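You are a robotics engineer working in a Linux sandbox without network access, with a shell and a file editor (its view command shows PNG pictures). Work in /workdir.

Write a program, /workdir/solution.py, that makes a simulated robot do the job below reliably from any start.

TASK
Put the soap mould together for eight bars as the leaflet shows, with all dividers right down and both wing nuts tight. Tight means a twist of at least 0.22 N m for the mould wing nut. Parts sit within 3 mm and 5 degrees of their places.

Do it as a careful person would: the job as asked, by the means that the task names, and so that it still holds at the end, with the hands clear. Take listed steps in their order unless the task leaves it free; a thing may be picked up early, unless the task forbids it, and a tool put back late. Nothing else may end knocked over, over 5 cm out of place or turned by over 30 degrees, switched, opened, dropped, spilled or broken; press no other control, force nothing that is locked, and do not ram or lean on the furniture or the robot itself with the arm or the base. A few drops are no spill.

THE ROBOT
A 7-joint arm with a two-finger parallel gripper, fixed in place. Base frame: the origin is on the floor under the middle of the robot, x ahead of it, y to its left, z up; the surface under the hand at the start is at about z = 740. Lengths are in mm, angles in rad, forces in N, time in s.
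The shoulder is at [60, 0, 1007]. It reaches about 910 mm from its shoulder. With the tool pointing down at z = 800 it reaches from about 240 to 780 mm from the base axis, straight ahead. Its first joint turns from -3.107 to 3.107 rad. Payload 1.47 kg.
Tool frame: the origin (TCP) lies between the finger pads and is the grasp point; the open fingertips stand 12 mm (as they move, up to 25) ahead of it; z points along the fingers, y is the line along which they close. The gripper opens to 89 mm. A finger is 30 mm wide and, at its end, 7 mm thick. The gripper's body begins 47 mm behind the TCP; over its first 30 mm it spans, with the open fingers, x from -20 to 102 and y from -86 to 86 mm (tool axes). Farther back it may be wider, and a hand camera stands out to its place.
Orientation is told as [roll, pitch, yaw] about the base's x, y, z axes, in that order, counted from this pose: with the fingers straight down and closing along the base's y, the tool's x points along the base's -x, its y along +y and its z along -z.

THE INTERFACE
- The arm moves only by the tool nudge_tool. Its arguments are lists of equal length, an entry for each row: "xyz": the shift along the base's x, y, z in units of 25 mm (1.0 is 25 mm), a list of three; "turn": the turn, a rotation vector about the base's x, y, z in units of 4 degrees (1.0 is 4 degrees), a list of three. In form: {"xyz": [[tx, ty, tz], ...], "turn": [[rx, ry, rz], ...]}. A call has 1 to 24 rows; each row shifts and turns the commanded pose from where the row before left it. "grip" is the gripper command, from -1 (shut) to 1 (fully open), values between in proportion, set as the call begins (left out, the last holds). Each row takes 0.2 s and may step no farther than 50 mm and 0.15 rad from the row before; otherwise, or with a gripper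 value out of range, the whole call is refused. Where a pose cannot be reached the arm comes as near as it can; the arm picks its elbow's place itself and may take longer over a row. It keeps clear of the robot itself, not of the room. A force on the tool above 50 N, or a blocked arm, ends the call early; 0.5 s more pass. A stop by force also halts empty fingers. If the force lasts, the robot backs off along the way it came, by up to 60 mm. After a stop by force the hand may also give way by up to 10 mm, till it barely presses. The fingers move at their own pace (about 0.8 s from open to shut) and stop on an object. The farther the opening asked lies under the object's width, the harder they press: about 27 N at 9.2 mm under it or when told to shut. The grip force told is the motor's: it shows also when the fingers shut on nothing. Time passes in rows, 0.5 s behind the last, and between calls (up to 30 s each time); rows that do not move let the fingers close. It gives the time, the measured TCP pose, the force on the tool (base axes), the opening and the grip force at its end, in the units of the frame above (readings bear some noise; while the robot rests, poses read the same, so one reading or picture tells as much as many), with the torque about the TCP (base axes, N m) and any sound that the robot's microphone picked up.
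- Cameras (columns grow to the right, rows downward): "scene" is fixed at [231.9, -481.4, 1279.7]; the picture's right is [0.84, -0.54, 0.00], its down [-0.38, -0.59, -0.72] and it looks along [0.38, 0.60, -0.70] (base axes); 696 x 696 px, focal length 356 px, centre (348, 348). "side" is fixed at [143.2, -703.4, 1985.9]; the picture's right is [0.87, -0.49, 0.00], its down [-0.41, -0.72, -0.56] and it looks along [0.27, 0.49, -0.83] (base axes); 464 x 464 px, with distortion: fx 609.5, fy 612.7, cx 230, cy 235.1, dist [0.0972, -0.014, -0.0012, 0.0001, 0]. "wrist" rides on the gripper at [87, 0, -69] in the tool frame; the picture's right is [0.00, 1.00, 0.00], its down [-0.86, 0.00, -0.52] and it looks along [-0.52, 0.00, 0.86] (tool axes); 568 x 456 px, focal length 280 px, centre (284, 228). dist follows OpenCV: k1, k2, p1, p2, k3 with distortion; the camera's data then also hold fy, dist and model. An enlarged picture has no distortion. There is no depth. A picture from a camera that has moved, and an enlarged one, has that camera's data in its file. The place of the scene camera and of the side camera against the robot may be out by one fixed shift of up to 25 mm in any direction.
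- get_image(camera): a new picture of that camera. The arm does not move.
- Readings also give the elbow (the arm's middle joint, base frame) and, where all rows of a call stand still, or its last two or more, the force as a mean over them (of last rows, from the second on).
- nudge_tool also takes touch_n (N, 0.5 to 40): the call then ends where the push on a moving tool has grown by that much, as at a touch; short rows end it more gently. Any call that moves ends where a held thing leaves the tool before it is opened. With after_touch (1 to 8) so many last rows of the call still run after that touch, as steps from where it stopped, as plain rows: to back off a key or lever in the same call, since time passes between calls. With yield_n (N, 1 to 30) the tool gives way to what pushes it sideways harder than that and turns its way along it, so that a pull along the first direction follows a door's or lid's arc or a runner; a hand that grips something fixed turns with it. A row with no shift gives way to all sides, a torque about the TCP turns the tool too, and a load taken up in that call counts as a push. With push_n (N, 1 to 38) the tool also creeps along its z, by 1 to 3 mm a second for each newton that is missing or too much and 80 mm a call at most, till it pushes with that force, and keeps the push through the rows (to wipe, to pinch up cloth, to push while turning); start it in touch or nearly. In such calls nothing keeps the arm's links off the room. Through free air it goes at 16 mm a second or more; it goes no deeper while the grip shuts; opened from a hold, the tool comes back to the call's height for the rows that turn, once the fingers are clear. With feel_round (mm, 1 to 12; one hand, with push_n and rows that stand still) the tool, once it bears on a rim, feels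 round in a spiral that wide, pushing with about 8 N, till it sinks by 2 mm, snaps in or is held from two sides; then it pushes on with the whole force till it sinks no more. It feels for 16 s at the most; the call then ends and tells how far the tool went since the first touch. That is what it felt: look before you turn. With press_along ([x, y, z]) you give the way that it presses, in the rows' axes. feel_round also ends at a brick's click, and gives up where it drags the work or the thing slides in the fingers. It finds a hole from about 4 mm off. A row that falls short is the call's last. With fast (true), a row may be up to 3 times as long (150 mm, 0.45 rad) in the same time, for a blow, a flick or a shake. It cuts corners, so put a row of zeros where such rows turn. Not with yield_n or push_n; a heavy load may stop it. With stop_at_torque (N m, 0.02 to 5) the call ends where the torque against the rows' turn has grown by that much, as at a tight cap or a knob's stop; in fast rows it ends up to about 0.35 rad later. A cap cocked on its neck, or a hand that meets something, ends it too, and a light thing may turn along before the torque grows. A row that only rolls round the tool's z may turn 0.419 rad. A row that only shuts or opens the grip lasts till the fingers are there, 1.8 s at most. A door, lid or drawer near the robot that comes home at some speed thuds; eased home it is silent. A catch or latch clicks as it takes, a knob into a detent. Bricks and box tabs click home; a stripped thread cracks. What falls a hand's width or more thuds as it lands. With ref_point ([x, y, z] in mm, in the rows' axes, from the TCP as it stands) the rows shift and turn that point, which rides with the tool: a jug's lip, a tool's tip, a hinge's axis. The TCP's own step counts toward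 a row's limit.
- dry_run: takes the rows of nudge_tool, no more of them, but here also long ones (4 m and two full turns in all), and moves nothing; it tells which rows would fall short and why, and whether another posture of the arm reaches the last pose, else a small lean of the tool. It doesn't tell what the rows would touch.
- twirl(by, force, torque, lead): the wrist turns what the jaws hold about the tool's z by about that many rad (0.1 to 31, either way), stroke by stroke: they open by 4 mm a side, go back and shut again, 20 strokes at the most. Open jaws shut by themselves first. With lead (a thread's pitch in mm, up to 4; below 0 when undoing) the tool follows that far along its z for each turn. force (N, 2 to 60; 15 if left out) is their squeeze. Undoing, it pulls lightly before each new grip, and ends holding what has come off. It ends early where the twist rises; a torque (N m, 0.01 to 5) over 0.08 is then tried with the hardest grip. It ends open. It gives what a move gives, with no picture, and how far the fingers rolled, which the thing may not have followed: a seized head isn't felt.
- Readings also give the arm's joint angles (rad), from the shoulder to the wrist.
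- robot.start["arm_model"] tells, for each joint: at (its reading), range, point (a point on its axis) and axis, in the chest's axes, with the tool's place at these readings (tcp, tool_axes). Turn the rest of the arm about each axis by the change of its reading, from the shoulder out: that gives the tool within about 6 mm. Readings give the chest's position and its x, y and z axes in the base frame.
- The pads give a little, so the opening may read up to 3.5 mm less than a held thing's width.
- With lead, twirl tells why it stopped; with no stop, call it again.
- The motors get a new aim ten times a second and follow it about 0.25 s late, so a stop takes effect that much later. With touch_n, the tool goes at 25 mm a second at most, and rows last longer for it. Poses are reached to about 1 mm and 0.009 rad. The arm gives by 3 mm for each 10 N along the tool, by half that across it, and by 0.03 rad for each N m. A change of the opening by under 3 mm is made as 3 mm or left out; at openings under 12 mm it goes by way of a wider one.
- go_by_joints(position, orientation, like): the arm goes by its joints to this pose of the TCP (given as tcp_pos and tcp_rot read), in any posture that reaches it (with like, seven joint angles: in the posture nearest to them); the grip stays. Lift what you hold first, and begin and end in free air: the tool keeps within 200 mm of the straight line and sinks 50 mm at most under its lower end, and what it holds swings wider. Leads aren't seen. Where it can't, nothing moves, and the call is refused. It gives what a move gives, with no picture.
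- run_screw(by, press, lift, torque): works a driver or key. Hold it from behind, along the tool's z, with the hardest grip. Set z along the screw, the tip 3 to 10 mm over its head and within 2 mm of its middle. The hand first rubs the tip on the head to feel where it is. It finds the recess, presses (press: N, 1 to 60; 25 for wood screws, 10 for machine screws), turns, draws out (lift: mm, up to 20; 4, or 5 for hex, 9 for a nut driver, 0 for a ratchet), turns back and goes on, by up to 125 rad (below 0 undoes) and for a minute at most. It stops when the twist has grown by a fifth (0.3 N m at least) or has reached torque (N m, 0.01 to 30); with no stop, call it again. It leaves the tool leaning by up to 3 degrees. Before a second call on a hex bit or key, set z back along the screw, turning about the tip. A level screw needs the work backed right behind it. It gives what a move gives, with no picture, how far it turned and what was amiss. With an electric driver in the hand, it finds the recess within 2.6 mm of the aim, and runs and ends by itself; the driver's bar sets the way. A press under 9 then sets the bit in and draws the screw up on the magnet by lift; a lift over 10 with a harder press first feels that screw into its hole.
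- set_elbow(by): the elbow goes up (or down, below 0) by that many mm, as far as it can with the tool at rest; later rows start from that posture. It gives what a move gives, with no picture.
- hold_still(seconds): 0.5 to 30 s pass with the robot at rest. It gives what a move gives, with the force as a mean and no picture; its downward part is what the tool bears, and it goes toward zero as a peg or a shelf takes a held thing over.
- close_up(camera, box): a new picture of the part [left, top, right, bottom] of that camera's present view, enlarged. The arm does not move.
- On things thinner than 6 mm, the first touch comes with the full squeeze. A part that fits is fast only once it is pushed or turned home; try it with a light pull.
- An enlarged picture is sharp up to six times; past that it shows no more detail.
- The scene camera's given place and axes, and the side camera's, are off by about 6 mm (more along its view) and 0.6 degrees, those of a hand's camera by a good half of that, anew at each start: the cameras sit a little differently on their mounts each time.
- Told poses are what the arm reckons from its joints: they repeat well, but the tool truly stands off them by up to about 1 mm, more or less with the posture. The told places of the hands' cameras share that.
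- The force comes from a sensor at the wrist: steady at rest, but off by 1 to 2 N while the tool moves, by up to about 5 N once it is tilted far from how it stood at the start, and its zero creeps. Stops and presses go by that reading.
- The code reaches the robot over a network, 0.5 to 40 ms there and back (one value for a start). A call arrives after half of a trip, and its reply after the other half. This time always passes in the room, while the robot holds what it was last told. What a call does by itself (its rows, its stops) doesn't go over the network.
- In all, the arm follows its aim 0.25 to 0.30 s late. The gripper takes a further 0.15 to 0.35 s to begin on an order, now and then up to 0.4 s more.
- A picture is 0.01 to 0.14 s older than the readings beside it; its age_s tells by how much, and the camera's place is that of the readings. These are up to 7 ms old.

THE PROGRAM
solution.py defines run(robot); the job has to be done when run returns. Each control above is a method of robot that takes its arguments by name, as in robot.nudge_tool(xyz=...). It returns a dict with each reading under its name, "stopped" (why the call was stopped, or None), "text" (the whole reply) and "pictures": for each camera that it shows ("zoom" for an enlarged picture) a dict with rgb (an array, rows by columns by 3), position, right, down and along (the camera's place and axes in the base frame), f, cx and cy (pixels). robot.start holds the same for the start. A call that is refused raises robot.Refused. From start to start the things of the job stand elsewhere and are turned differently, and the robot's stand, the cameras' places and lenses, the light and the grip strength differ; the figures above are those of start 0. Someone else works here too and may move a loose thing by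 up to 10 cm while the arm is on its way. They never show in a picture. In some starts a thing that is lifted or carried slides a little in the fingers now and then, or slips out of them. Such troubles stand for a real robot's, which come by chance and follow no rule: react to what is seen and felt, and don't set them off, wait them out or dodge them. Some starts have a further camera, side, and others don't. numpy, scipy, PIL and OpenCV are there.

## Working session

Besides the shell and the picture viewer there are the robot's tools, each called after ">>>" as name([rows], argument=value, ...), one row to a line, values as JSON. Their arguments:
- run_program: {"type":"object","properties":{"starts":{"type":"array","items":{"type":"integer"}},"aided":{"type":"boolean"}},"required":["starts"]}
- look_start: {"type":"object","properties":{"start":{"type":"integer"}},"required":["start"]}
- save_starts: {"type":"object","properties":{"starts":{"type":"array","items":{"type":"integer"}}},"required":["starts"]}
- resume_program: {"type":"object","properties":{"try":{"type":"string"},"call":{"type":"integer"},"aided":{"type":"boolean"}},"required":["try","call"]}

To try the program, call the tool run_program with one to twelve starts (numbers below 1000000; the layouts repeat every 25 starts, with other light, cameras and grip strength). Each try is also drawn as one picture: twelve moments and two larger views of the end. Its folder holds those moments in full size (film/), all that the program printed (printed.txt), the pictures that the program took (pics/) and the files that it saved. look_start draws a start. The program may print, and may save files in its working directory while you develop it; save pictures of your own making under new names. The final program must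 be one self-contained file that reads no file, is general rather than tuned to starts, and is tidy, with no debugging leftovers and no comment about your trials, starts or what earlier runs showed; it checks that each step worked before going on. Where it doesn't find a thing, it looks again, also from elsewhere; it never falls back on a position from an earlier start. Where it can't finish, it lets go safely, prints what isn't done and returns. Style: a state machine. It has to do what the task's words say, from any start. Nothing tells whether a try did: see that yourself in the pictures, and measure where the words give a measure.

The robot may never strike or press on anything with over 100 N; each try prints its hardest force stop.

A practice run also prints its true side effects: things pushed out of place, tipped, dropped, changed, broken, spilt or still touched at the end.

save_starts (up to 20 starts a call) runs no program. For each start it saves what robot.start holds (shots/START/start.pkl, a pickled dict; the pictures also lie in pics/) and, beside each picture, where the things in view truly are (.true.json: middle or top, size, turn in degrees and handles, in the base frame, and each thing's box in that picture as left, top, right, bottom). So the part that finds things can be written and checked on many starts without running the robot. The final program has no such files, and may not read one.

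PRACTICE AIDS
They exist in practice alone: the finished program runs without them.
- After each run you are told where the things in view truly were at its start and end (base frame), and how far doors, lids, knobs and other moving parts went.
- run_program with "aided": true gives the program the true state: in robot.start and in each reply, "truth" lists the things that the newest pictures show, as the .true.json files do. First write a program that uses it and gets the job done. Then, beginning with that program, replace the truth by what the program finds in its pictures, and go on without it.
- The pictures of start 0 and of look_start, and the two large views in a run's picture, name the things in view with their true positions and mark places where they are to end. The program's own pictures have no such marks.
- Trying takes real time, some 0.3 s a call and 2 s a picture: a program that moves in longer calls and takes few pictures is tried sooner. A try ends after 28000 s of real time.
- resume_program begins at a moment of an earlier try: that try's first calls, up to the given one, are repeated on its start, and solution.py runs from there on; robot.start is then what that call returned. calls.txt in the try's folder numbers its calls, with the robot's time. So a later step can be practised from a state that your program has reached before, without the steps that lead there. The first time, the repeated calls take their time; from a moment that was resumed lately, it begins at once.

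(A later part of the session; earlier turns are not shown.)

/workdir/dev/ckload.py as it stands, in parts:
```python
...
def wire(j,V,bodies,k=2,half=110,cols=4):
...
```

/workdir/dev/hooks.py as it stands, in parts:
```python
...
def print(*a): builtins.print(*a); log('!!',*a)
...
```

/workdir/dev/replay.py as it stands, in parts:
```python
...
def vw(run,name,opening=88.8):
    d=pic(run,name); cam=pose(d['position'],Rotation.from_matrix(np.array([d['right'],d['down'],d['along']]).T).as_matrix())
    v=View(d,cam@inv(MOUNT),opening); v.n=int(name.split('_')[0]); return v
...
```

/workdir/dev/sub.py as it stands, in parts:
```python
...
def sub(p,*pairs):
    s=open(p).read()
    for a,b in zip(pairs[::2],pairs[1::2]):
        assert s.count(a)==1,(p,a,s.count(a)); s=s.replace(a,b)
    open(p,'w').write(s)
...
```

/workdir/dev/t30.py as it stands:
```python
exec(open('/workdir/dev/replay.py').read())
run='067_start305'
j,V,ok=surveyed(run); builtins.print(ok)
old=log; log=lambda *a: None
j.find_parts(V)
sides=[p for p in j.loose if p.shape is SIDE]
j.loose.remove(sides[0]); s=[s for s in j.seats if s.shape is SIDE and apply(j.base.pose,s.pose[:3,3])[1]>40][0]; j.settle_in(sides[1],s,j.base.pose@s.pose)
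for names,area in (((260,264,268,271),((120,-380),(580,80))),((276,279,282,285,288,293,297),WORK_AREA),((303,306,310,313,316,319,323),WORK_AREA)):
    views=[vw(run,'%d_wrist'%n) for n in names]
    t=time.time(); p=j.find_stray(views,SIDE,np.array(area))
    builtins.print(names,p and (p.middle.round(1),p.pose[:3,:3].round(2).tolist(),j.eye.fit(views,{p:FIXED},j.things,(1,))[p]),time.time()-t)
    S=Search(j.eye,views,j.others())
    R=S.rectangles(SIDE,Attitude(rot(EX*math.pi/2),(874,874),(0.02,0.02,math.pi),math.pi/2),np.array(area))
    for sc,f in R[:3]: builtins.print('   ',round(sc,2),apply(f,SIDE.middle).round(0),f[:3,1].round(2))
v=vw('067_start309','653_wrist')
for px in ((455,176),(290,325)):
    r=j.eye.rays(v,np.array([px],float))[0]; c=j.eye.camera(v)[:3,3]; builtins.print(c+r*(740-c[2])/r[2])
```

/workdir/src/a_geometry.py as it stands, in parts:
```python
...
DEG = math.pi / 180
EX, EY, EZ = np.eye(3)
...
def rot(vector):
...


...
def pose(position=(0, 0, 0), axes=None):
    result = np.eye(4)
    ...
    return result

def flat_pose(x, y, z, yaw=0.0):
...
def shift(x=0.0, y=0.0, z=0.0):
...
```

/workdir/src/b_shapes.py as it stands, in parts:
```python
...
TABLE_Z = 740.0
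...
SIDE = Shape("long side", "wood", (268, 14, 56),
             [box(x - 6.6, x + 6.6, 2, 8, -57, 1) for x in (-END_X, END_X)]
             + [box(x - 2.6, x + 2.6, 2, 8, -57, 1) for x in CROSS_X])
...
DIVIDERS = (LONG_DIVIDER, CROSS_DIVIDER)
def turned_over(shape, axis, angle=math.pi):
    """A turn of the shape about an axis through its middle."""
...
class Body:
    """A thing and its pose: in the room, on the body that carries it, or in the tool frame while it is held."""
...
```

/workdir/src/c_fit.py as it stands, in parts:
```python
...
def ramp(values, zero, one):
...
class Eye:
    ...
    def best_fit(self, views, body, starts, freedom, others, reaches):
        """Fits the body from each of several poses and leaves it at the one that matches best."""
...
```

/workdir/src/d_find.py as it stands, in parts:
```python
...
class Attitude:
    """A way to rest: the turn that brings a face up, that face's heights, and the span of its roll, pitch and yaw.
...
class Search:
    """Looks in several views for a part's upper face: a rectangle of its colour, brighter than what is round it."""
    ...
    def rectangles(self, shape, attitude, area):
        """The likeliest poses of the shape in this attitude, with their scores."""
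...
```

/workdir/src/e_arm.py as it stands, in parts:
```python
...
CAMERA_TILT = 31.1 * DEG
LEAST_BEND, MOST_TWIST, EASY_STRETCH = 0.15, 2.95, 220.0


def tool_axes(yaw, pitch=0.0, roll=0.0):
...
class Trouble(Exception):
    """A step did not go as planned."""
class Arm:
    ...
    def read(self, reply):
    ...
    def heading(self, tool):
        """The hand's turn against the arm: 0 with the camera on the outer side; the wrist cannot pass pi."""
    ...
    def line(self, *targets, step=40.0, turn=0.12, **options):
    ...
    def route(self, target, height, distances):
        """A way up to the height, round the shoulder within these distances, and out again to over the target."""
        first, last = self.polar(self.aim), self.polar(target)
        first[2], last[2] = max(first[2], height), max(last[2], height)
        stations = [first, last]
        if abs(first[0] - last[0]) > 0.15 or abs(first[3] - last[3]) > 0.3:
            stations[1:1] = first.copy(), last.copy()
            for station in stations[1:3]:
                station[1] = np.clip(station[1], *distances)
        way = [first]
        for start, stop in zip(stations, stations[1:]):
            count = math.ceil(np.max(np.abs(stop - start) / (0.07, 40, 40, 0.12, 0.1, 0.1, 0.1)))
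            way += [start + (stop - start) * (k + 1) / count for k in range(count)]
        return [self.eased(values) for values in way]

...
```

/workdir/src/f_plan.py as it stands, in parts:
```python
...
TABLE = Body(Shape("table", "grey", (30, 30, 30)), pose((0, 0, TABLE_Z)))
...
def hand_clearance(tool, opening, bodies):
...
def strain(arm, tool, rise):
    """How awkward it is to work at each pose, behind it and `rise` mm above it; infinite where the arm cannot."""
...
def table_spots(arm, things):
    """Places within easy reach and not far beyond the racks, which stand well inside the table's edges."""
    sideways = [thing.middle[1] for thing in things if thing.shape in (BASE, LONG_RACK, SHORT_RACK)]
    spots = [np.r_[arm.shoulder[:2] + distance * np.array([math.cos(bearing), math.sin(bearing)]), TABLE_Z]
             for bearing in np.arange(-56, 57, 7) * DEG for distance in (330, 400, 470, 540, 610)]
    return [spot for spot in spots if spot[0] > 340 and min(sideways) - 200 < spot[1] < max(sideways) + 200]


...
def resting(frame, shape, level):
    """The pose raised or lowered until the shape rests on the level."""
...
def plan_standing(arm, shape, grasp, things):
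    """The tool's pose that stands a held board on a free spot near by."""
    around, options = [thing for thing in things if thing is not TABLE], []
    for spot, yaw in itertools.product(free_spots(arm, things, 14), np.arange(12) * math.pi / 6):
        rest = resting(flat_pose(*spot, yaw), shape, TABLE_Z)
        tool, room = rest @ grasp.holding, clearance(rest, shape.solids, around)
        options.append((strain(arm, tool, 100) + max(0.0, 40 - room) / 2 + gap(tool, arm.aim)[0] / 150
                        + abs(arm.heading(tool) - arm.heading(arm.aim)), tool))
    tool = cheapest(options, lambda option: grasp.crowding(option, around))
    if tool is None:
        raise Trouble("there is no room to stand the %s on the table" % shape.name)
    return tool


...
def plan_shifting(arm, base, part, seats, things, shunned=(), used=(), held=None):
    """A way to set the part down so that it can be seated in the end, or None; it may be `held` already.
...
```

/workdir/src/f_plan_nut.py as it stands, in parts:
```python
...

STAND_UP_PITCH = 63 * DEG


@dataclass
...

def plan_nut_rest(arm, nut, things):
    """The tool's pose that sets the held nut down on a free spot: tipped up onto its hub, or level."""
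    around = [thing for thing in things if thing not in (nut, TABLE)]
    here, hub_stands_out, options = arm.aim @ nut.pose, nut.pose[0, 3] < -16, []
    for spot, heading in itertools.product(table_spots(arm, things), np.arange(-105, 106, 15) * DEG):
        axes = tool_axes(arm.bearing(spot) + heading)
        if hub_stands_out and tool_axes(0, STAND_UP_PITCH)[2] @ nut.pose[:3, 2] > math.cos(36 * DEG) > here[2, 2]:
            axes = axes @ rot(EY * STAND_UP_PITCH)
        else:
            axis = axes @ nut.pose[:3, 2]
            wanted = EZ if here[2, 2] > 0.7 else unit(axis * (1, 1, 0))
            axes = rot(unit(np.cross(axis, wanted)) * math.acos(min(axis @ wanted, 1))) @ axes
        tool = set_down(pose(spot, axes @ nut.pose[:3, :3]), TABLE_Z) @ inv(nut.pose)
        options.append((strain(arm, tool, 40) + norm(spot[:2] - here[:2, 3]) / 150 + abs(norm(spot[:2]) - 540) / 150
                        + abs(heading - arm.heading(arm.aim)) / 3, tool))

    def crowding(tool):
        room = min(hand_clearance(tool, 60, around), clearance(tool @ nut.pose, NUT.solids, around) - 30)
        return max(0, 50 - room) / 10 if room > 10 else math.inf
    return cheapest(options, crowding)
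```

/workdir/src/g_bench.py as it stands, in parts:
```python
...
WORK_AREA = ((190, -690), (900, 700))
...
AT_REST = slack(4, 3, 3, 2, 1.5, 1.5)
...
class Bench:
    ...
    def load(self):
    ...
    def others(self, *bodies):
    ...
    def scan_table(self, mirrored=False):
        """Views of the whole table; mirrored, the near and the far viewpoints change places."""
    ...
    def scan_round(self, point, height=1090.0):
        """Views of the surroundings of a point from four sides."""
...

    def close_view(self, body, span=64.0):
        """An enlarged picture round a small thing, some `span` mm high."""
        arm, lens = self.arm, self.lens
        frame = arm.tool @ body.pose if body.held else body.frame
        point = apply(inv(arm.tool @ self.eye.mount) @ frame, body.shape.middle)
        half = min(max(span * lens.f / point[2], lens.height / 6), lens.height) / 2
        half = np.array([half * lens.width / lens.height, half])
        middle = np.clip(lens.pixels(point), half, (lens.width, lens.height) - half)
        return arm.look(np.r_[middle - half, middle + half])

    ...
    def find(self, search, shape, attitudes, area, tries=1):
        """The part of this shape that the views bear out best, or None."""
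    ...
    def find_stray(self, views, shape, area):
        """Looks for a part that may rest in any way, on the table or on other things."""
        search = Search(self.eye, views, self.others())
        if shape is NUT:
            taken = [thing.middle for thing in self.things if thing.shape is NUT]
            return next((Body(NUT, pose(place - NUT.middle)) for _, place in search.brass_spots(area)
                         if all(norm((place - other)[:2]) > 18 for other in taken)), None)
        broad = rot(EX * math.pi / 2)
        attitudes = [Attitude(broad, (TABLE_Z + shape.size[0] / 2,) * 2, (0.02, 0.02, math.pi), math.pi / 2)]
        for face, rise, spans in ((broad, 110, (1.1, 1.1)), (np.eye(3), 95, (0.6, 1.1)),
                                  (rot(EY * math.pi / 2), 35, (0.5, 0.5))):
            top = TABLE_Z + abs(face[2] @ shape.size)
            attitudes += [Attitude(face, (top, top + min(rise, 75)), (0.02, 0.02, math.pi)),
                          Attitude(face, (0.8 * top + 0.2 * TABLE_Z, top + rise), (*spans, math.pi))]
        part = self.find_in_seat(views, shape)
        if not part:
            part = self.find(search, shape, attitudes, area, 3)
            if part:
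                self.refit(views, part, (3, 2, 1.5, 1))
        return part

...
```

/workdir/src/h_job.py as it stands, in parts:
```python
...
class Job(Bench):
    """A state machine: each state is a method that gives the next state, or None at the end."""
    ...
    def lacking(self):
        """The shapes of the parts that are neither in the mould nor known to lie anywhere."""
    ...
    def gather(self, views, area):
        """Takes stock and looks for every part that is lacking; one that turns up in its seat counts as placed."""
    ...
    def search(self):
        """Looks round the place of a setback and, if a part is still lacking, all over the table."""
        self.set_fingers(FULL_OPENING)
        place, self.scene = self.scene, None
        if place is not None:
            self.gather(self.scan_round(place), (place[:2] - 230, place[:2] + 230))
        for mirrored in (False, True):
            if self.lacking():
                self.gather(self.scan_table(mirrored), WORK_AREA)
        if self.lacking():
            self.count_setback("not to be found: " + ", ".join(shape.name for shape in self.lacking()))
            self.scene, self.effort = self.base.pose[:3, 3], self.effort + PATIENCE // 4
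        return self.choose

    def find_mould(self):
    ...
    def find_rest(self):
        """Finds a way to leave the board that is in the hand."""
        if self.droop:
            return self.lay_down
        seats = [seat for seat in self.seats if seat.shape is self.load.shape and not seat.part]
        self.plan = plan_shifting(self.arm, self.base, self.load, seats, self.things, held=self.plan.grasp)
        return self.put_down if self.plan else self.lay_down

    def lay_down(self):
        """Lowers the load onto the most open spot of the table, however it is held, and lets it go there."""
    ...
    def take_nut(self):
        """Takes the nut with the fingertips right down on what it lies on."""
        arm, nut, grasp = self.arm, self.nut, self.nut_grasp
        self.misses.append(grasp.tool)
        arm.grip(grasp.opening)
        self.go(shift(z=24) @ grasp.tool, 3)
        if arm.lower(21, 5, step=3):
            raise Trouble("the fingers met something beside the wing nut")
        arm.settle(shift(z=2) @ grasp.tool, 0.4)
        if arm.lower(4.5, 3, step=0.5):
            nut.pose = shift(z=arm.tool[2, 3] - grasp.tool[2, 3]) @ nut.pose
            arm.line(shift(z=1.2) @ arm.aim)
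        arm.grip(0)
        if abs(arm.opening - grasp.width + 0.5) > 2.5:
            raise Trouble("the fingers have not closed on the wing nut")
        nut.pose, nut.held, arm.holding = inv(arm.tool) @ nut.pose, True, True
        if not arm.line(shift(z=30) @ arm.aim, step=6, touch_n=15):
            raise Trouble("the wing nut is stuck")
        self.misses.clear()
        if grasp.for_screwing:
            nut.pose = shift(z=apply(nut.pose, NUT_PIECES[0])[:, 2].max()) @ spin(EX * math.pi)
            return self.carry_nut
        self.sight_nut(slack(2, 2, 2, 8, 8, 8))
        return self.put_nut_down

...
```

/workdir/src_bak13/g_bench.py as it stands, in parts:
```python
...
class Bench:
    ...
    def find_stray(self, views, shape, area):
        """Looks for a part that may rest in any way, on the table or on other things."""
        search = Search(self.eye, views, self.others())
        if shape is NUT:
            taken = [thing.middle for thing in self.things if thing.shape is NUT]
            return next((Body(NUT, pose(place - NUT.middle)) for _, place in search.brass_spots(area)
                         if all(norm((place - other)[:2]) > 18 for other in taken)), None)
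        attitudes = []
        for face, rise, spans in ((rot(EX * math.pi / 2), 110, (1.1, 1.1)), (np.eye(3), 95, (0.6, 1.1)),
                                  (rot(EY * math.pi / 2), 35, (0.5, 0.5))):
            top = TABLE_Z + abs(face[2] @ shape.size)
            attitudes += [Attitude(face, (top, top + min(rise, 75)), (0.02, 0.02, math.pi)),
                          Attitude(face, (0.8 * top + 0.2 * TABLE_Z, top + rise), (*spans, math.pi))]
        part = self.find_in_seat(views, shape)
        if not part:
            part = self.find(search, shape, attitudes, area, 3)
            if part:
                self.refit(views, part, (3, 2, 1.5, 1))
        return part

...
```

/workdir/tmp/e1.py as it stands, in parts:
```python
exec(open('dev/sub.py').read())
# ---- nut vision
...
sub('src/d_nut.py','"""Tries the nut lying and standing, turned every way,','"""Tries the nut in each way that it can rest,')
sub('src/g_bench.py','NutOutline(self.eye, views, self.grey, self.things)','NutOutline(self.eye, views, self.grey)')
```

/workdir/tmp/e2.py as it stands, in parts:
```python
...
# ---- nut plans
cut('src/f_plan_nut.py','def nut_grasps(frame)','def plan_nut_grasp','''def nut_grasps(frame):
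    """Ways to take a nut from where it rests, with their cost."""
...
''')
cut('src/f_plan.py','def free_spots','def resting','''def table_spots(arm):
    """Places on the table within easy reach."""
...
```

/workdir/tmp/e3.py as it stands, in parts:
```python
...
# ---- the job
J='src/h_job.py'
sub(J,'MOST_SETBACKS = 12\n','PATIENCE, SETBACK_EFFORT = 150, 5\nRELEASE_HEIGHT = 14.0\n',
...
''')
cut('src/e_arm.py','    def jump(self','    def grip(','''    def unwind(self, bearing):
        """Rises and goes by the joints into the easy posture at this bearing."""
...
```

```bash
cd /workdir; cat > dev/t31.py <<'E'
exec(open('/workdir/dev/t30.py').read().split('for names,area')[0])
log=lambda *a: builtins.print(' '.join(map(str,a))[:150]) if a[0].strip().split()[0] in('rect','best') else None
for names,area in (((260,264,268,271),((120,-380),(580,80))),((276,279,282,285,288,293,297),WORK_AREA),((303,306,310,313,316,319,323),WORK_AREA)):
    views=[vw(run,'%d_wrist'%n) for n in names]
    S=Search(j.eye,views,j.others())
    p=j.find(S,SIDE,[Attitude(rot(EX*math.pi/2),(874,874),(0.02,0.02,math.pi),math.pi/2)],np.array(area),3)
    builtins.print('->',p and p.middle)
    R=S.rectangles(SIDE,Attitude(rot(EX*math.pi/2),(874,874),(0.02,0.02,math.pi),math.pi/2),np.array(area))
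    if names[0]==260:
        b=Body(SIDE,R[0][1]); c=Body(SIDE,R[0][1]); builtins.print(j.eye.best_fit(views,c,[R[0][1]@t for t in [np.eye(4)]+[turned_over(SIDE,a) for a in np.eye(3)]],AT_REST,S.known,(3,2,1.5)))
        wire(j,views,[b,c],1,280,2)
E
python3 dev/t31.py; sed -n 147,275p src/c_fit.py
```

```text
True
  rect LS 0.45 [324.95 -142.57 874.00 | -90.89 89.98 -119.63]
  best v[260, 264, 268, 271] LS 13/13 e13 [325.06 -142.41 873.63 | -88.64 89.49 -116.90] d[ 0.37  0.19  0.02 -0.49 -0.01 -0.49]
  best v[260, 264, 268, 271] LS 2/11 e2 [332.28 -129.45 873.48 | -128.60 -89.20 -76.55] d[  0.55   0.51 -56.8    0.45 179.52   0.09]
  best v[260, 264, 268, 271] LS 2/19 e2 [328.87 -145.13 875.16 | 57.27 -87.88 38.90] d[  -1.29   -1.4   -54.19    1.39 -178.88   -0.35]
-> None
  rect LS 0.45 [282.09 -103.51 873.99 | 91.14 89.92 -116.17]
  best v[260, 264, 268, 271] LS 3/11 e3 [332.26 -130.52 873.13 | 140.01 89.24 112.69] d[   0.87    0.97  -56.97 -180.      0.89   -0.92]
Match(seen=11, found=np.float32(3.2681656), ends=np.float32(3.2681656))
  rect LS 0.46 [278.81 -104.15 874.01 | -91.15 89.87 61.43]
  best v[276, 279, 282, 285, 288, 293, 297] LS 1/19 e1 [279.24 -103.34 873.51 | 85.39 89.57 -121.83] d[ 0.51 -0.92 -0.   -0.2  -0.04  0.56]
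  best v[276, 279, 282, 285, 288, 293, 297] LS 0/15 e0 [314.75 -143.69 873.97 | 88.85 89.75 58.59] d[0. 0. 0. 0. 0. 0.]
  best v[276, 279, 282, 285, 288, 293, 297] LS 15/28 e15 [334.82 -148.13 874.53 | -153.60 88.96 176.29] d[-0.36 -0.95 -0.01 -3.43  0.91  0.66]
-> None
  rect LS 0.48 [278.52 -103.42 874.03 | -88.85 89.78 63.59]
  rect LS 0.41 [278.73 -106.40 873.96 | 88.85 89.68 -114.62]
  best v[303, 306, 310, 313, 316, 319, 323] LS 1/21 e1 [330.55 -128.45 873.98 | 109.71 -89.41 46.77] d[ -0.02  -0.42 -56.31  -0.38 179.82   0.09]
  best v[303, 306, 310, 313, 316, 319, 323] LS 22/22 e22 [324.33 -144.33 874.04 | -79.75 88.80 -108.51] d[ 0.1   0.33  0.06 -2.39 -0.24 -0.03]
  best v[303, 306, 310, 313, 316, 319, 323] LS 7/20 e7 [270.31 -119.65 874.45 | 105.31 -88.72 -148.20] d[ -0.59  -0.25 -56.49  -0.13 179.65   0.49]
-> None
  rect LS 0.42 [324.30 -140.45 874.03 | -90.24 89.77 -112.04]
    def rays(self, view, pixels):
        """The rays through the pixels, each reaching 1 mm along the camera's view."""
        plane = (np.asarray(pixels, float) - (view.cx - 0.5, view.cy - 0.5)) / view.f
        return np.concatenate([plane, np.ones(plane.shape[:-1] + (1,))], axis=-1) @ self.camera(view)[:3, :3].T

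    def on_level(self, view, pixels, z):
        """Where the rays through the pixels meet the height z."""
        eye, rays = self.camera(view)[:3, 3], self.rays(view, pixels)
        return eye + rays * (z - eye[2]) / rays[..., 2:]

    def centre_on_fingers(self, view):
        """Shifts the camera's seat sideways until the shut fingers stand where the view shows them."""
        tip = apply(inv(self.mount), (15.5, 0, fingertip_reach(0) - 5))
        column, row = view.pixels(tip)
        left = int(column) - 40
        brightness = np.log(cv2.GaussianBlur(view.rgb.sum(axis=2), (0, 0), 0.8) + 60)
        steps = np.gradient(brightness[int(row) - 8:int(row) + 20, left:left + 81], axis=1)
        mirrored = sum(np.convolve(np.maximum(step, 0), np.maximum(-step, 0)) for step in steps)
        best = 70 + int(mirrored[70:91].argmax())
        before, at, after = mirrored[best - 1:best + 2]
        middle = left + (best + 0.5 * (before - after) / min(before - 2 * at + after, -1e-9)) / 2
        self.mount = shift(y=np.clip((column - middle) * tip[2] / view.f, -1.5, 1.5)) @ self.mount

    def edges_in_sight(self, view, camera, body, others):
        """Edge points of the body's upward faces that the camera sees, and the way out of the face there."""
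        frame, shape = view.frame_of(body), body.shape
        axes, eye = frame[:3, :3], camera[:3, 3]
        a_is_up = shape.face_a @ axes[2] > shape.face_b @ axes[2]
        lit = np.where(a_is_up[:, None], shape.face_a, shape.face_b) @ axes.T
        out = np.where(a_is_up[:, None], shape.face_b, shape.face_a) @ axes.T
        points = apply(frame, shape.points)
        level = np.abs(np.sum(lit * (points - apply(frame, shape.middle)), axis=1))
        outermost = (level > np.abs(lit @ axes) @ shape.size / 2 - 0.1) | (shape is BAR)
        keep = (lit[:, 2] > 0.42) & outermost & (np.sum(lit * unit(eye - points), axis=1) > 0.15)
        in_camera = apply(inv(camera), points)
        keep &= (in_camera[:, 2] > 20) & view.inside(view.pixels(in_camera), 4)
        index = np.flatnonzero(keep)
        blockers = [(view.frame_of(other), other.shape.solids) for other in others if other is not body]
        blockers.append((view.tool, np.r_[finger_boxes(view.opening), HAND_BOXES[:1]] + box(-1, 1, -0.3, 0.3, -1, 1)))
        for step in (-1.0, 1.2):
            for blocker in blockers + [(frame, shape.solids)]:
                if len(index):
                    index = index[~hidden(points[index] + 0.3 * lit[index] + step * out[index], eye, *blocker)]
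        return points[index], shape.ways[index] @ axes.T, out[index]

    def measure(self, view, camera, body, others, reach):
        """Looks across each edge, `reach` mm to either side, for the step from the lit face to its surroundings."""
        points, ways, out = self.edges_in_sight(view, camera, body, others)
        if not len(points):
            return None
        to_camera = inv(camera)
        in_camera = apply(to_camera, points)
        pixels = view.pixels(in_camera)
        along = unit(view.pixels(apply(to_camera, points + 0.5 * ways)) - pixels)
        across = along[:, ::-1] * (1, -1)
        outward = np.sum(across * (view.pixels(apply(to_camera, points + 0.5 * out)) - pixels), axis=1)
        across *= np.sign(outward)[:, None]
        scale = view.f / in_camera[:, 2]
        span = np.maximum(reach * scale, 2.0)
        steps = np.arange(-math.ceil(span.max()) - 2, math.ceil(span.max()) + 2.1, 0.5)
        line = pixels[:, None] + across[:, None] * steps[None, :, None]
        image = view.key(body.shape.colour)
        profile = sum(sample(image, line + along[:, None] * side) for side in (-0.8, 0, 0.8)) / 3
        fall = np.zeros_like(profile)
        fall[:, 2:-2] = (profile[:, :-4] - profile[:, 4:]) / 2
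        peak = (fall >= np.roll(fall, 1, 1)) & (fall > np.roll(fall, -1, 1)) & (np.abs(steps) <= span[:, None])
        merit = np.where(peak, np.sqrt(np.maximum(fall, 0)) * np.exp(-0.5 * (steps / span[:, None]) ** 2), 0)
        best = np.clip(merit.argmax(axis=1), 1, len(steps) - 2)
        before, at, after = (fall[np.arange(len(best)), best + k] for k in (-1, 0, 1))
        offset = steps[best] + 0.25 * (before - after) / np.minimum(before - 2 * at + after, -1e-6)
        strength = np.where(merit.max(axis=1) > 0, np.clip((at - 1.5) / 5, 0, 1), 0)
        slope = np.c_[across, -np.sum(across * in_camera[:, :2], axis=1) / in_camera[:, 2]] * scale[:, None]
        crosswise = np.abs(ways @ view.frame_of(body)[:3, 0]) < 0.5
        return (points, slope @ camera[:3, :3].T, 2 * np.abs(outward),
                (np.where(strength > 0, offset, 0), strength, scale, crosswise))

    def fit(self, views, free, others=(), reaches=(3, 1.5, 0.8, 0.6), mount_slack=None):
        """Moves the bodies in `free` (each with its slack) onto their edges in the views.

        With `mount_slack` (round the TCP) the camera's seat on the hand is fitted too. Gives a Match for each body.
        """
        bodies = list(free)
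        everything = bodies + [body for body in others if body not in free]
        first_view = len(bodies) + 1
        drift = slack(0.25, 0.25, 0.25, 0.03, 0.03, 0.03) if len(views) > 1 else np.full(6, 1e-6)
        slacks = np.concatenate([free[body] for body in bodies]
                                + [np.full(6, 1e-6) if mount_slack is None else mount_slack] + [drift] * len(views))
        priors = [body.pose.copy() for body in bodies] + [np.eye(4)] * (1 + len(views))
        state = [frame.copy() for frame in priors]
        matches = {}
        for reach in reaches:
            samples = []
            for v, view in enumerate(views):
                camera = view.tool @ state[len(bodies)] @ self.mount @ state[first_view + v]
                for b, body in enumerate(bodies):
                    measured = self.measure(view, camera, body, everything, reach)
                    if measured is None:
                        continue
                    points, slope, widening, readings = measured
                    row = np.zeros((len(points), len(state), 6))
                    for mover in {body, body.carrier} & set(bodies):
                        row[:, bodies.index(mover)] = leverage(view.frame_of(mover), points, slope)
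                    row[:, len(bodies)] = -leverage(view.tool, points, slope)
                    row[:, first_view + v] = 0 if body.held else -leverage(camera, points, slope)
                    glow = np.outer(EDGE_GLOW * np.hypot(1, 0.4 * widening), np.eye(len(bodies))[b])
                    samples.append((np.c_[row.reshape(len(points), -1) * slacks, glow],
                                    np.full(len(points), b), *readings))
            if not samples:
                return {body: Match() for body in bodies}
            rows, owners, offsets, weights, scales, crosswise = map(np.concatenate, zip(*samples))
            so_far = np.concatenate([change_between(*pair) for pair in zip(priors, state)]) / slacks
            so_far, noise, rest = np.r_[so_far, np.zeros(len(bodies))], np.hypot(0.35, 0.15 * scales), offsets
            for tolerance in (1.0, 0.7, 0.5, 0.35, 0.25, 0.25):
                limit = np.maximum(tolerance * reach * scales, 1.2 * noise)
                weight = weights / (1 + (rest / limit) ** 2) ** 2 / (2 * noise) ** 2
                step = np.linalg.solve(rows.T @ (rows * weight[:, None]) + np.eye(len(so_far)),
                                       rows.T @ (weight * offsets) - so_far)
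                rest = offsets - rows @ step
            changes = (step[:len(slacks)] * slacks).reshape(-1, 6)
            state = [nudged(frame, change) for frame, change in zip(state, changes)]
            found = ramp(weights, 0, 0.4) * (np.abs(rest) < 2.5 * noise)
            for b, body in enumerate(bodies):
                body.pose, own = state[b], owners == b
                matches[body] = Match(int(own.sum()), found[own].sum(), found[own & crosswise].sum())
        if mount_slack is not None:
            self.mount = state[len(bodies)] @ self.mount
        return matches

    def best_fit(self, views, body, starts, freedom, others, reaches):
```

View /workdir/tmp/a.png

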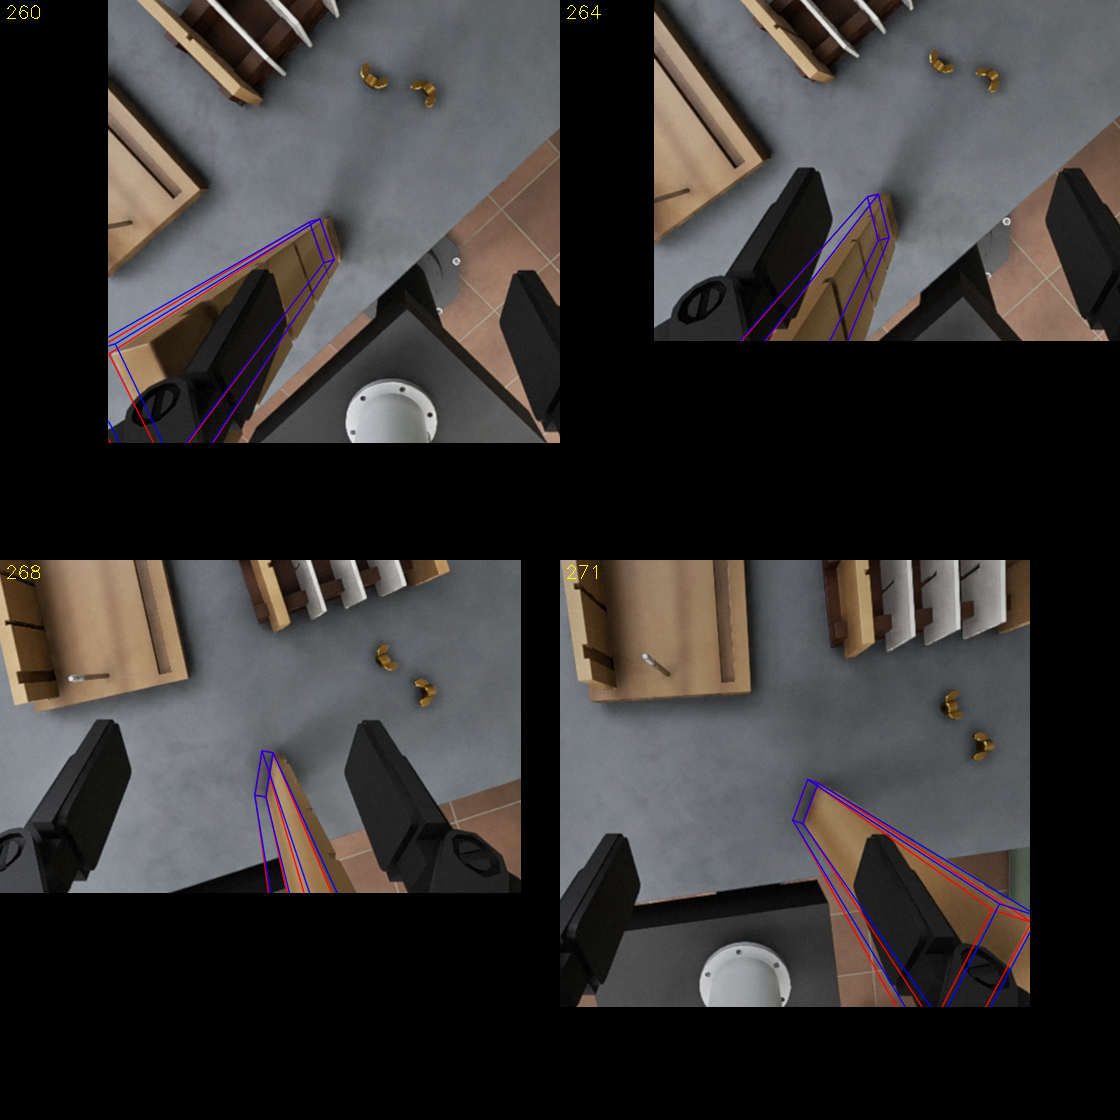

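```bash
cd /workdir; python3 - <<'E'
exec(open('dev/sub.py').read())
sub('src/g_bench.py','''        broad = rot(EX * math.pi / 2)
        attitudes = [Attitude(broad, (TABLE_Z + shape.size[0] / 2,) * 2, (0.02, 0.02, math.pi), math.pi / 2)]
        for face, rise, spans in ((broad, 110, (1.1, 1.1)), (np.eye(3), 95, (0.6, 1.1)),
''','''        attitudes = []
        for face, rise, spans in ((rot(EX * math.pi / 2), 110, (1.1, 1.1)), (np.eye(3), 95, (0.6, 1.1)),
''','''    def close_view(self, body, span=64.0):
''','''    def scan_over_tall(self, views, shape):
        """Views from high over a board that seems to stand on end, its top out of these views; empty if none does."""
        length = shape.size[0]
        on_end = Attitude(rot(EX * math.pi / 2), (TABLE_Z + length / 2,) * 2, (0.02, 0.02, math.pi), math.pi / 2)
        score, frame = Search(self.eye, views, self.others()).rectangles(shape, on_end, WORK_AREA)[0]
        if score < 0.3:
            return []
        self.fixtures.append(Body(shape, frame))
        try:
            return self.scan_round(self.fixtures[-1].middle, TABLE_Z + length + 210)
        finally:
            self.fixtures.pop()

    def close_view(self, body, span=64.0):
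''')
sub('src/h_job.py','''            if self.lacking():
                self.gather(self.scan_table(mirrored), WORK_AREA)
''','''            if self.lacking():
                views = self.scan_table(mirrored)
                self.gather(views, WORK_AREA)
                views = SIDE in self.lacking() and self.scan_over_tall(views, SIDE)
                if views:
                    self.gather(views, WORK_AREA)
''','''        if self.droop:
            return self.lay_down
        seats = [seat for seat in self.seats if seat.shape is self.load.shape and not seat.part]
        self.plan = plan_shifting(self.arm, self.base, self.load, seats, self.things, held=self.plan.grasp)
        return self.put_down if self.plan else self.lay_down
''','''        if self.droop:
            return self.lay_down if self.load.shape in DIVIDERS else self.reset_grip
        seats = [seat for seat in self.seats if seat.shape is self.load.shape and not seat.part]
        plan = plan_shifting(self.arm, self.base, self.load, seats, self.things, held=self.plan.grasp)
        self.plan = plan or self.plan
        return self.put_down if plan else self.lay_down
''','''        if not arm.line(shift(z=30) @ arm.aim, step=6, touch_n=15):
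            raise Trouble("the wing nut is stuck")''','''        if not arm.line(*plan_nut_lift(arm, self.others()), step=6, touch_n=15):
            raise Trouble("the wing nut is stuck")''')
sub('src/f_plan.py','''    """The tool's pose that stands a held board on a free spot near by."""
    around, options = [thing for thing in things if thing is not TABLE], []
''','''    """The tool's pose that sets a held board down level, on a free spot near by."""
    around, options = [thing for thing in things if thing is not TABLE], []
    stance = min((turned_over(shape, EX, quarters * math.pi / 2) for quarters in range(4)),
                 key=lambda turn: (turn @ grasp.holding)[2, 2])
''','''resting(flat_pose(*spot, yaw), shape, TABLE_Z)''','''resting(flat_pose(*spot, yaw) @ stance, shape, TABLE_Z)''',
'spot[0] > 340 and','spot[0] > WELL_INSIDE and')
sub('src/e_arm.py','''LEAST_BEND, MOST_TWIST, EASY_STRETCH = 0.15, 2.95, 220.0
''','''LEAST_BEND, MOST_TWIST, EASY_STRETCH = 0.15, 2.95, 220.0
WELL_INSIDE = 340.0  # from this x on, a thing is well inside the table's near edge
''','''                station[1] = np.clip(station[1], *distances)
''','''                over_table = (WELL_INSIDE - self.shoulder[0]) / max(math.cos(station[0]), 0.5)
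                station[1] = max(np.clip(station[1], *distances), over_table if self.holding else 0)
''')
sub('src/f_plan_nut.py','''def plan_nut_rest(arm, nut, things):
''','''def plan_nut_lift(arm, around):
    """The way up for a nut just taken; near the table's edge it leads inwards first, as far as there is room."""
    way = [shift(z=6) @ arm.aim]
    while way[-1][0, 3] < WELL_INSIDE + NUT_ROLL:
        tool = shift(10) @ way[-1]
        if strain(arm, tool, 40) == math.inf or hand_clearance(tool, arm.opening, around) < 20:
            break
        way.append(tool)
    return way + [shift(z=24) @ way[-1]]


def plan_nut_rest(arm, nut, things):
''','''STAND_UP_PITCH = 63 * DEG
''','''STAND_UP_PITCH = 63 * DEG
NUT_ROLL = 60.0  # a nut can roll, so it is kept this much farther from the table's edge than a board
''','''                        + abs(heading - arm.heading(arm.aim)) / 3, tool))''','''                        + abs(heading - arm.heading(arm.aim)) / 3 + ramp(spot[0] - WELL_INSIDE, NUT_ROLL, 0), tool))''')
E
sed -n 8,14p src/c_fit.py; cat dev/hooks.py; cat dev/x0.py; ls dev/x*.py
```

```text
def ramp(values, zero, one):
    return np.clip((values - zero) / (one - zero), 0, 1)


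class View:
    """One picture of the wrist camera, with the pose of the tool."""


# ======== dev hooks
import pickle, traceback, time
np.set_printoptions(precision=2, suppress=True, linewidth=200)
LOG=open('log.txt','w'); VIEWS=[]; CALLS=[0]
def log(*a): LOG.write("\n"+" ".join(map(str,a))); LOG.flush()
G0=0
def desc(T):
    r=Rotation.from_matrix(T[:3,:3]).as_euler('xyz')/DEG
    return '[%.2f %.2f %.2f | %.2f %.2f %.2f]'%(*T[:3,3],*r)
class Spy:
    def __init__(s,robot): s.r=robot; s.start=robot.start; s.Refused=robot.Refused; s.truth=robot.start.get('truth'); s.all={}; s.note(robot.start)
    def note(s,r):
        if r.get('truth'):
            s.truth=r['truth']
            for t in r['truth']: s.all[(t['name'],tuple(t['centre']))]=t
    def __getattr__(s,n):
        if n.startswith('__'): raise AttributeError(n)
        f=getattr(s.r,n)
        def g(**k):
            CALLS[0]+=1; r=f(**k); s.note(r)
            if 'tcp_pos' in r:
                o=' '.join('%s=%s'%(a[:5],round(b,2) if isinstance(b,float) else b) for a,b in k.items() if a not in('xyz','turn','like','position','orientation'))
                st=r['stopped'] or ''; st='TOUCH'+st.split()[3] if 'force on the tool changed' in st else 'TORQ'+st.split()[3] if 'torque grew' in st else st
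                LOG.write('\n #%d %s%s %s p %.1f %.1f %.1f F %.1f %.1f %.1f M %.2f %.2f %.2f o%.1f %s'%(CALLS[0],n[0],len(k.get('xyz',[])) or '',o,*r['tcp_pos'],*r['force'],*r['wrist_torque'],r['opening'],st)+' '.join(l for l in r['text'].split('\n') if 'ound' in l or 'short' in l))
            return r
        return g
_follow=Arm.follow
def follow(self,*a,**k):
    r=_follow(self,*a,**k); LOG.write(' e %.1f %.1f %.1f'%tuple((self.tool-self.aim)[:3,3])); return r
Arm.follow=follow
_look=Arm.look
def look(self,window=None):
    v=_look(self,window); v.n=len(VIEWS); v.call=CALLS[0]
    d={k:x for k,x in vars(v).items() if k not in('_keys','rgb')}; d['png']=cv2.imencode('.png',np.clip(v.rgb,0,255).astype(np.uint8))[1]
    VIEWS.append(d); return v
def mark(v,bodies,mount):
    if getattr(v,'n',1e9)<len(VIEWS): VIEWS[v.n].update(bodies=bodies,mount=mount.copy())
Arm.look=look
_fit=Eye.fit
def fit(self,views,free,others=(),*a,**k):
    before={b:b.pose.copy() for b in free}
    m=_fit(self,views,free,others,*a,**k)
    if not getattr(self,'quiet',0):
        log('  fit v%s'%[v.n for v in views],'; '.join('%s%s %d/%d e%d d%s'%(ab(b.shape),'*' if b.held else '',m[b].found,m[b].seen,m[b].ends,change_between(before[b],b.pose)*[1,1,1,57.3,57.3,57.3]) for b in free if free[b].max()>1e-5))
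        for v in views: mark(v,[(b.shape.name,v.frame_of(b).copy()) for b in list(free)],self.mount)
    return m
Eye.fit=fit
def ab(sh): return ''.join(w[0] for w in sh.name.split()).upper()
_best=Eye.best_fit
def best_fit(self,views,body,*a):
    self.quiet=1; b=body.pose.copy(); m=_best(self,views,body,*a); self.quiet=0
    log('  best v%s'%[v.n for v in views],ab(body.shape),'%d/%d e%d'%(m.found,m.seen,m.ends),desc(body.pose),'d%s'%(change_between(b,body.pose)*[1,1,1,57.3,57.3,57.3]))
    for v in views: mark(v,[(body.shape.name,v.frame_of(body).copy())],self.mount)
    return m
Eye.best_fit=best_fit
_rect=Search.rectangles
def rect(self,shape,att,area):
    r=_rect(self,shape,att,area); log('  rect',ab(shape),'%.2f'%r[0][0],desc(r[0][1])); return r
Search.rectangles=rect
import builtins,warnings; warnings.simplefilter('ignore')
def print(*a): builtins.print(*a); log('!!',*a)
SH={'long mould side':SIDE,'short mould end':END,'long divider':LONG_DIVIDER,'cross divider':CROSS_DIVIDER,'teal clamp bar':BAR}
for _n in ('fit','search',):
    def _mk(f,n):
        def g(self,nut,*a):
            self.depth=getattr(self,'depth',0)+1; r=f(self,nut,*a); self.depth-=1
            if not self.depth:
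                log('  nut',n,[v.n for v in self.views],'%.2f'%r,desc(nut.pose),'held' if nut.held else '')
                for v in self.views: mark(v,[('wing nut',v.frame_of(nut).copy())],self.eye.mount)
            return r
        return g
    setattr(NutOutline,_n,_mk(getattr(NutOutline,_n),_n))
G=globals()
class Pk(pickle.Pickler):
    def persistent_id(s,o):
        if isinstance(o,Spy): return 'ROBOT'
        if isinstance(o,(Shape,Body,type)):
            for k,v in G.items():
                if v is o and (not isinstance(o,type) or o.__module__==Spy.__module__): return k
class Un(pickle.Unpickler):
    def persistent_load(s,k): return s.robot if k=='ROBOT' else G[k]
STATES=[]
def wrap_states():
    import inspect,re
    src=open(__file__).read() if '__file__' in G else open('solution.py').read()
    names=set(re.findall(r'(?:return|else|state =|state,) self\.(\w+)(?![\w(.\[])',src))
    for name,f in list(vars(Job).items()):
        if callable(f) and name in names:
            def mk(f,name):
                def g(self):
                    log('==',name,'#%d'%CALLS[0],*([ab(self.plan.part.shape),'c%.1f'%self.plan.grasp.cost,'seat' if self.plan.seat else desc(self.plan.rest[-1])] if name=='approach' else []))
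                    if name in CK: Pk(open('ck_%d_%s.pkl'%(CALLS[0],name),'wb')).dump(self)
                    return f(self)
                g.__name__=name
                return g
            setattr(Job,name,mk(f,name))
CK=('choose','study_nut','screw','carry_nut','search','recover','carry'); RESUME=None
_cs=Job.count_setback
def count_setback(self,reason):
    if isinstance(reason,Exception) and not isinstance(reason,Trouble): log(''.join(traceback.format_exception(reason)))
    _cs(self,reason)
Job.count_setback=count_setback
def dump(): pickle.dump(VIEWS,open('views.pkl','wb'))
def run(robot):
    wrap_states(); t0=time.process_time()
    if RESUME:
        u=Un(open(RESUME,'rb')); u.robot=Spy(robot); job=u.load(); job.arm.__dict__.setdefault('out_of_reach',[]); job.__dict__.setdefault('rests_used',[]); n,st=RESUME.split('ck_')[-1][:-4].split('_',1); CALLS[0]=int(n); job.survey=getattr(job,st)
    else: job=Job(Spy(robot))
    try: job.run()
    except Exception: log(traceback.format_exc()); print(traceback.format_exc()[-400:])
    for s in job.seats:
        if s.part: log(s.name,desc(inv(s.pose)@s.part.pose))
    import resource; log('cpu',time.process_time()-t0,'MB',resource.getrusage(0).ru_maxrss//1024); dump()

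dev/x0.py
dev/x1.py
dev/x10.py
dev/x11.py
dev/x12.py
dev/x13.py
dev/x14.py
dev/x15.py
dev/x16.py
dev/x17.py
dev/x18.py
dev/x19.py
dev/x2.py
dev/x20.py
dev/x21.py
dev/x22.py
dev/x23.py
dev/x24.py
dev/x25.py
dev/x3.py
dev/x4.py
dev/x5.py
dev/x6.py
dev/x7.py
dev/x8.py
dev/x9.py
dev/x_base.py
```

```bash
cd /workdir; for f in 20 21 22 23 24 25; do echo "--- $f"; head -30 dev/x$f.py; done; ls shots | tr '\n' ' '
```

```text
--- 20

# staged tests: push the mould outwards before the nuts; fake a slide once for each shape
_wl=Bench.watch_load
FAKED=set()
def watch_load(self):
    _wl(self)
    key=(self.load.shape.name,bool(self.plan.seat))
    if key not in FAKED and self.load.shape is not END:
        FAKED.add(key); log('FAKE SLIDE'); self.slides+=1; self.mistrust_hold(); raise Trouble("faked slide")
Bench.watch_load=watch_load
_choose=Job.choose
PUSHED=[]
def choose(self):
    if len(self.placed)==10 and not PUSHED:
        PUSHED.append(1); h=self.haulage
        for k in range(3):
            far=self.studs()[1] if k==0 else max(self.studs(),key=lambda s:norm(s-self.arm.shoulder))
            out=unit((far-self.arm.shoulder)*(1,1,0))
            if norm((far-self.arm.shoulder)[:2])>745: break
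            arm=self.arm; self.set_fingers(30)
            tool=fingertips_on(far-7.5*EZ+20*math.sin(30*DEG)*out,tool_axes(math.atan2(out[1],out[0]),30*DEG))
            self.go(shift(z=25)@tool); arm.line(tool,step=3,touch_n=4); arm.grip(0); arm.line(shift(*40*out)@tool,step=3,touch_n=25)
            self.base.pose=self.trailed(far,(arm.tool-tool)[:3,3]*(1,1,0)); self.let_go(30); self.take_stock(self.scan_round(self.base.pose[:3,3]))
            log('PUSHED',desc(self.base.pose))
    return _choose(self)
Job.choose=choose
--- 21

# staged: the first cross divider is in its seat but believed to lie far away
_choose=Job.choose
DONE=[]
def choose(self):
    if len(self.placed)==6 and not DONE:
        DONE.append(1)
        seat=[s for s in self.seats if s.part and s.shape is CROSS_DIVIDER][0]
        part=self.unseat(seat); part.pose=shift(880,600,TABLE_Z+50); log('STAGED')
    return _choose(self)
Job.choose=choose
--- 22
# injected drops
class D: rng=None; left=None; count={}; P=(0.65,0.05); part=None
_f2=Arm.follow
JOB=[]
_init=Job.__init__
def init(self,robot):
    _init(self,robot); JOB.append(self)
    D.rng=np.random.default_rng(int(np.asarray(robot.start['pictures']['wrist']['rgb'],float).sum())%100000+SEED)
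    D.first=FIRST[D.rng.integers(len(FIRST))]
Job.__init__=init
FIRST=(0,2,4,5,8)
SEED=3
def follow2(self,poses,**k):
    if not self.holding or not JOB or not JOB[0].load:
        D.left=None; return _f2(self,poses,**k)
    job=JOB[0]
    if D.left is None:
        key=(job.load.shape.name,len(job.placed)); n=D.count.get(key,0)
        D.left=D.rng.uniform(0,36) if D.rng.random()<D.P[min(n,1)] and len(job.placed)>=D.first else 1e9
        D.count[key]=n+1
    prev=self.aim
    for i,p in enumerate(poses):
        d,a=gap(prev,p); prev=p
        D.left-=1 if d>15 or a>.05 else .12
        if D.left<0 and 'grip' not in k and 'push_n' not in k:
            if i and not _f2(self,poses[:i],**k): return False
            self.holding=False; D.left=None
            log('DROP',ab(job.load.shape),'at',desc(self.tool@job.load.pose),'in base',apply(inv(job.base.pose),apply(self.tool@job.load.pose,job.load.shape.middle)))
            rest=poses[i:i+4]; rest+=[rest[-1]]*(5-len(rest))
            _f2(self,rest,grip=float(np.clip(2*(self.opening+9)/FULL_OPENING-1,-1,1)))
--- 23
# stop after a few setbacks
NS=[0]
_cs2=Job.count_setback
def cs2(self,reason):
    _cs2(self,reason); NS[0]+=1
    if NS[0]>=4: self.effort=10000
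Job.count_setback=cs2
--- 24
def tr(robot,tag=''):
    r=robot.r.get_image(camera='wrist')
    log('   T',tag,[(t['name'][:4],t['centre'],t['yaw'],t['tilt']) for t in r['truth'] if t['name'].split()[-1] in('bar','nut') and t['centre'][0]>500])
def run(robot):
    s=robot.start; log({k:s.get(k) for k in('tcp_pos','tcp_rot','force','wrist_torque','opening','stopped')})
    robot=Spy(robot); tr(robot)
    if 'wrist' not in (s.get('pictures') or {}): s['pictures']=robot.r.get_image(camera='wrist')['pictures']
    j=Job(robot); j.base=Body(BASE,flat_pose(456.3,117.3,761,11.5*DEG)); j.seat=j.seats[-1]; arm=j.arm
    j.axis=np.array([575.7,141.3,829])
    tw=j.twist
    def twist(*a,**k):
        r=tw(*a,**k); tr(robot); return r
    j.twist=twist
    j.screw()
--- 25
_home=Job.home
def home(self):
    h=_home(self); s=self.plan.seat
    return h@spin(EZ*math.copysign(3.6,s.pose[0,3])*DEG) if s.shape is BAR else h
Job.home=home
_skew=Bench.skew
def skew(self,*a):
    r=_skew(self,*a); print('skew %.2f'%(r/DEG)); return r
Bench.skew=skew
0 1 10 11 12 13 14 15 16 17 18 19 2 20 21 22 23 24 3 4 5 6 7 8 9 
```

>>> save_starts(starts=[305])

```text
shots/305: start.pkl, pics/000_scene.true.json, pics/000_wrist.true.json, pics/000_side.true.json
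```

```bash
cd /workdir; python3 - <<'E'
import pickle,numpy as np
s=pickle.load(open('shots/305/start.pkl','rb'))
am={k:np.asarray(v).tolist() for k,v in s['arm_model'].items()}
open('dev/x26.py','w').write('''
# resume from scratch; stop when both sides are in
_run=run
def run(robot):
    robot.start.setdefault('arm_model',%r); robot.start.setdefault('chest position',%r)
    _run(robot)
_choose=Job.choose
def choose(self):
    if len(self.placed)>=2: return None
    return _choose(self)
Job.choose=choose
_fb=Job.survey
def survey(self):
    self.arm.unwind=lambda b,u=self.arm.unwind,c=[0]: (c.append(1), len(c)>2 and u(b))[1]
    self.arm.line(shift(z=100)@self.arm.aim)
    r=_fb(self); self.gather(self.scan_round(self.base.pose[:3,3],1150),(self.base.pose[:2,3]-100,self.base.pose[:2,3]+100)); return r
Job.survey=survey
'''%(am,list(map(float,s['chest position']))))
E
./mk dev/x26.py; sed -n 215,232p runs/067_start305/calls.txt | tr '\n' ';'
```

```text
215 389.5 s nudge_tool;216 390.3 s nudge_tool;217 391.7 s nudge_tool;218 393.5 s nudge_tool;219 395.1 s nudge_tool;220 397.5 s nudge_tool;221 398.4 s set_elbow;222 399.2 s nudge_tool;223 400.0 s nudge_tool;224 400.0 s get_image;225 401.4 s nudge_tool;226 402.3 s set_elbow;227 403.1 s nudge_tool;228 403.1 s get_image;229 405.2 s nudge_tool;230 406.2 s set_elbow;231 407.0 s nudge_tool;232 407.0 s get_image;
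```

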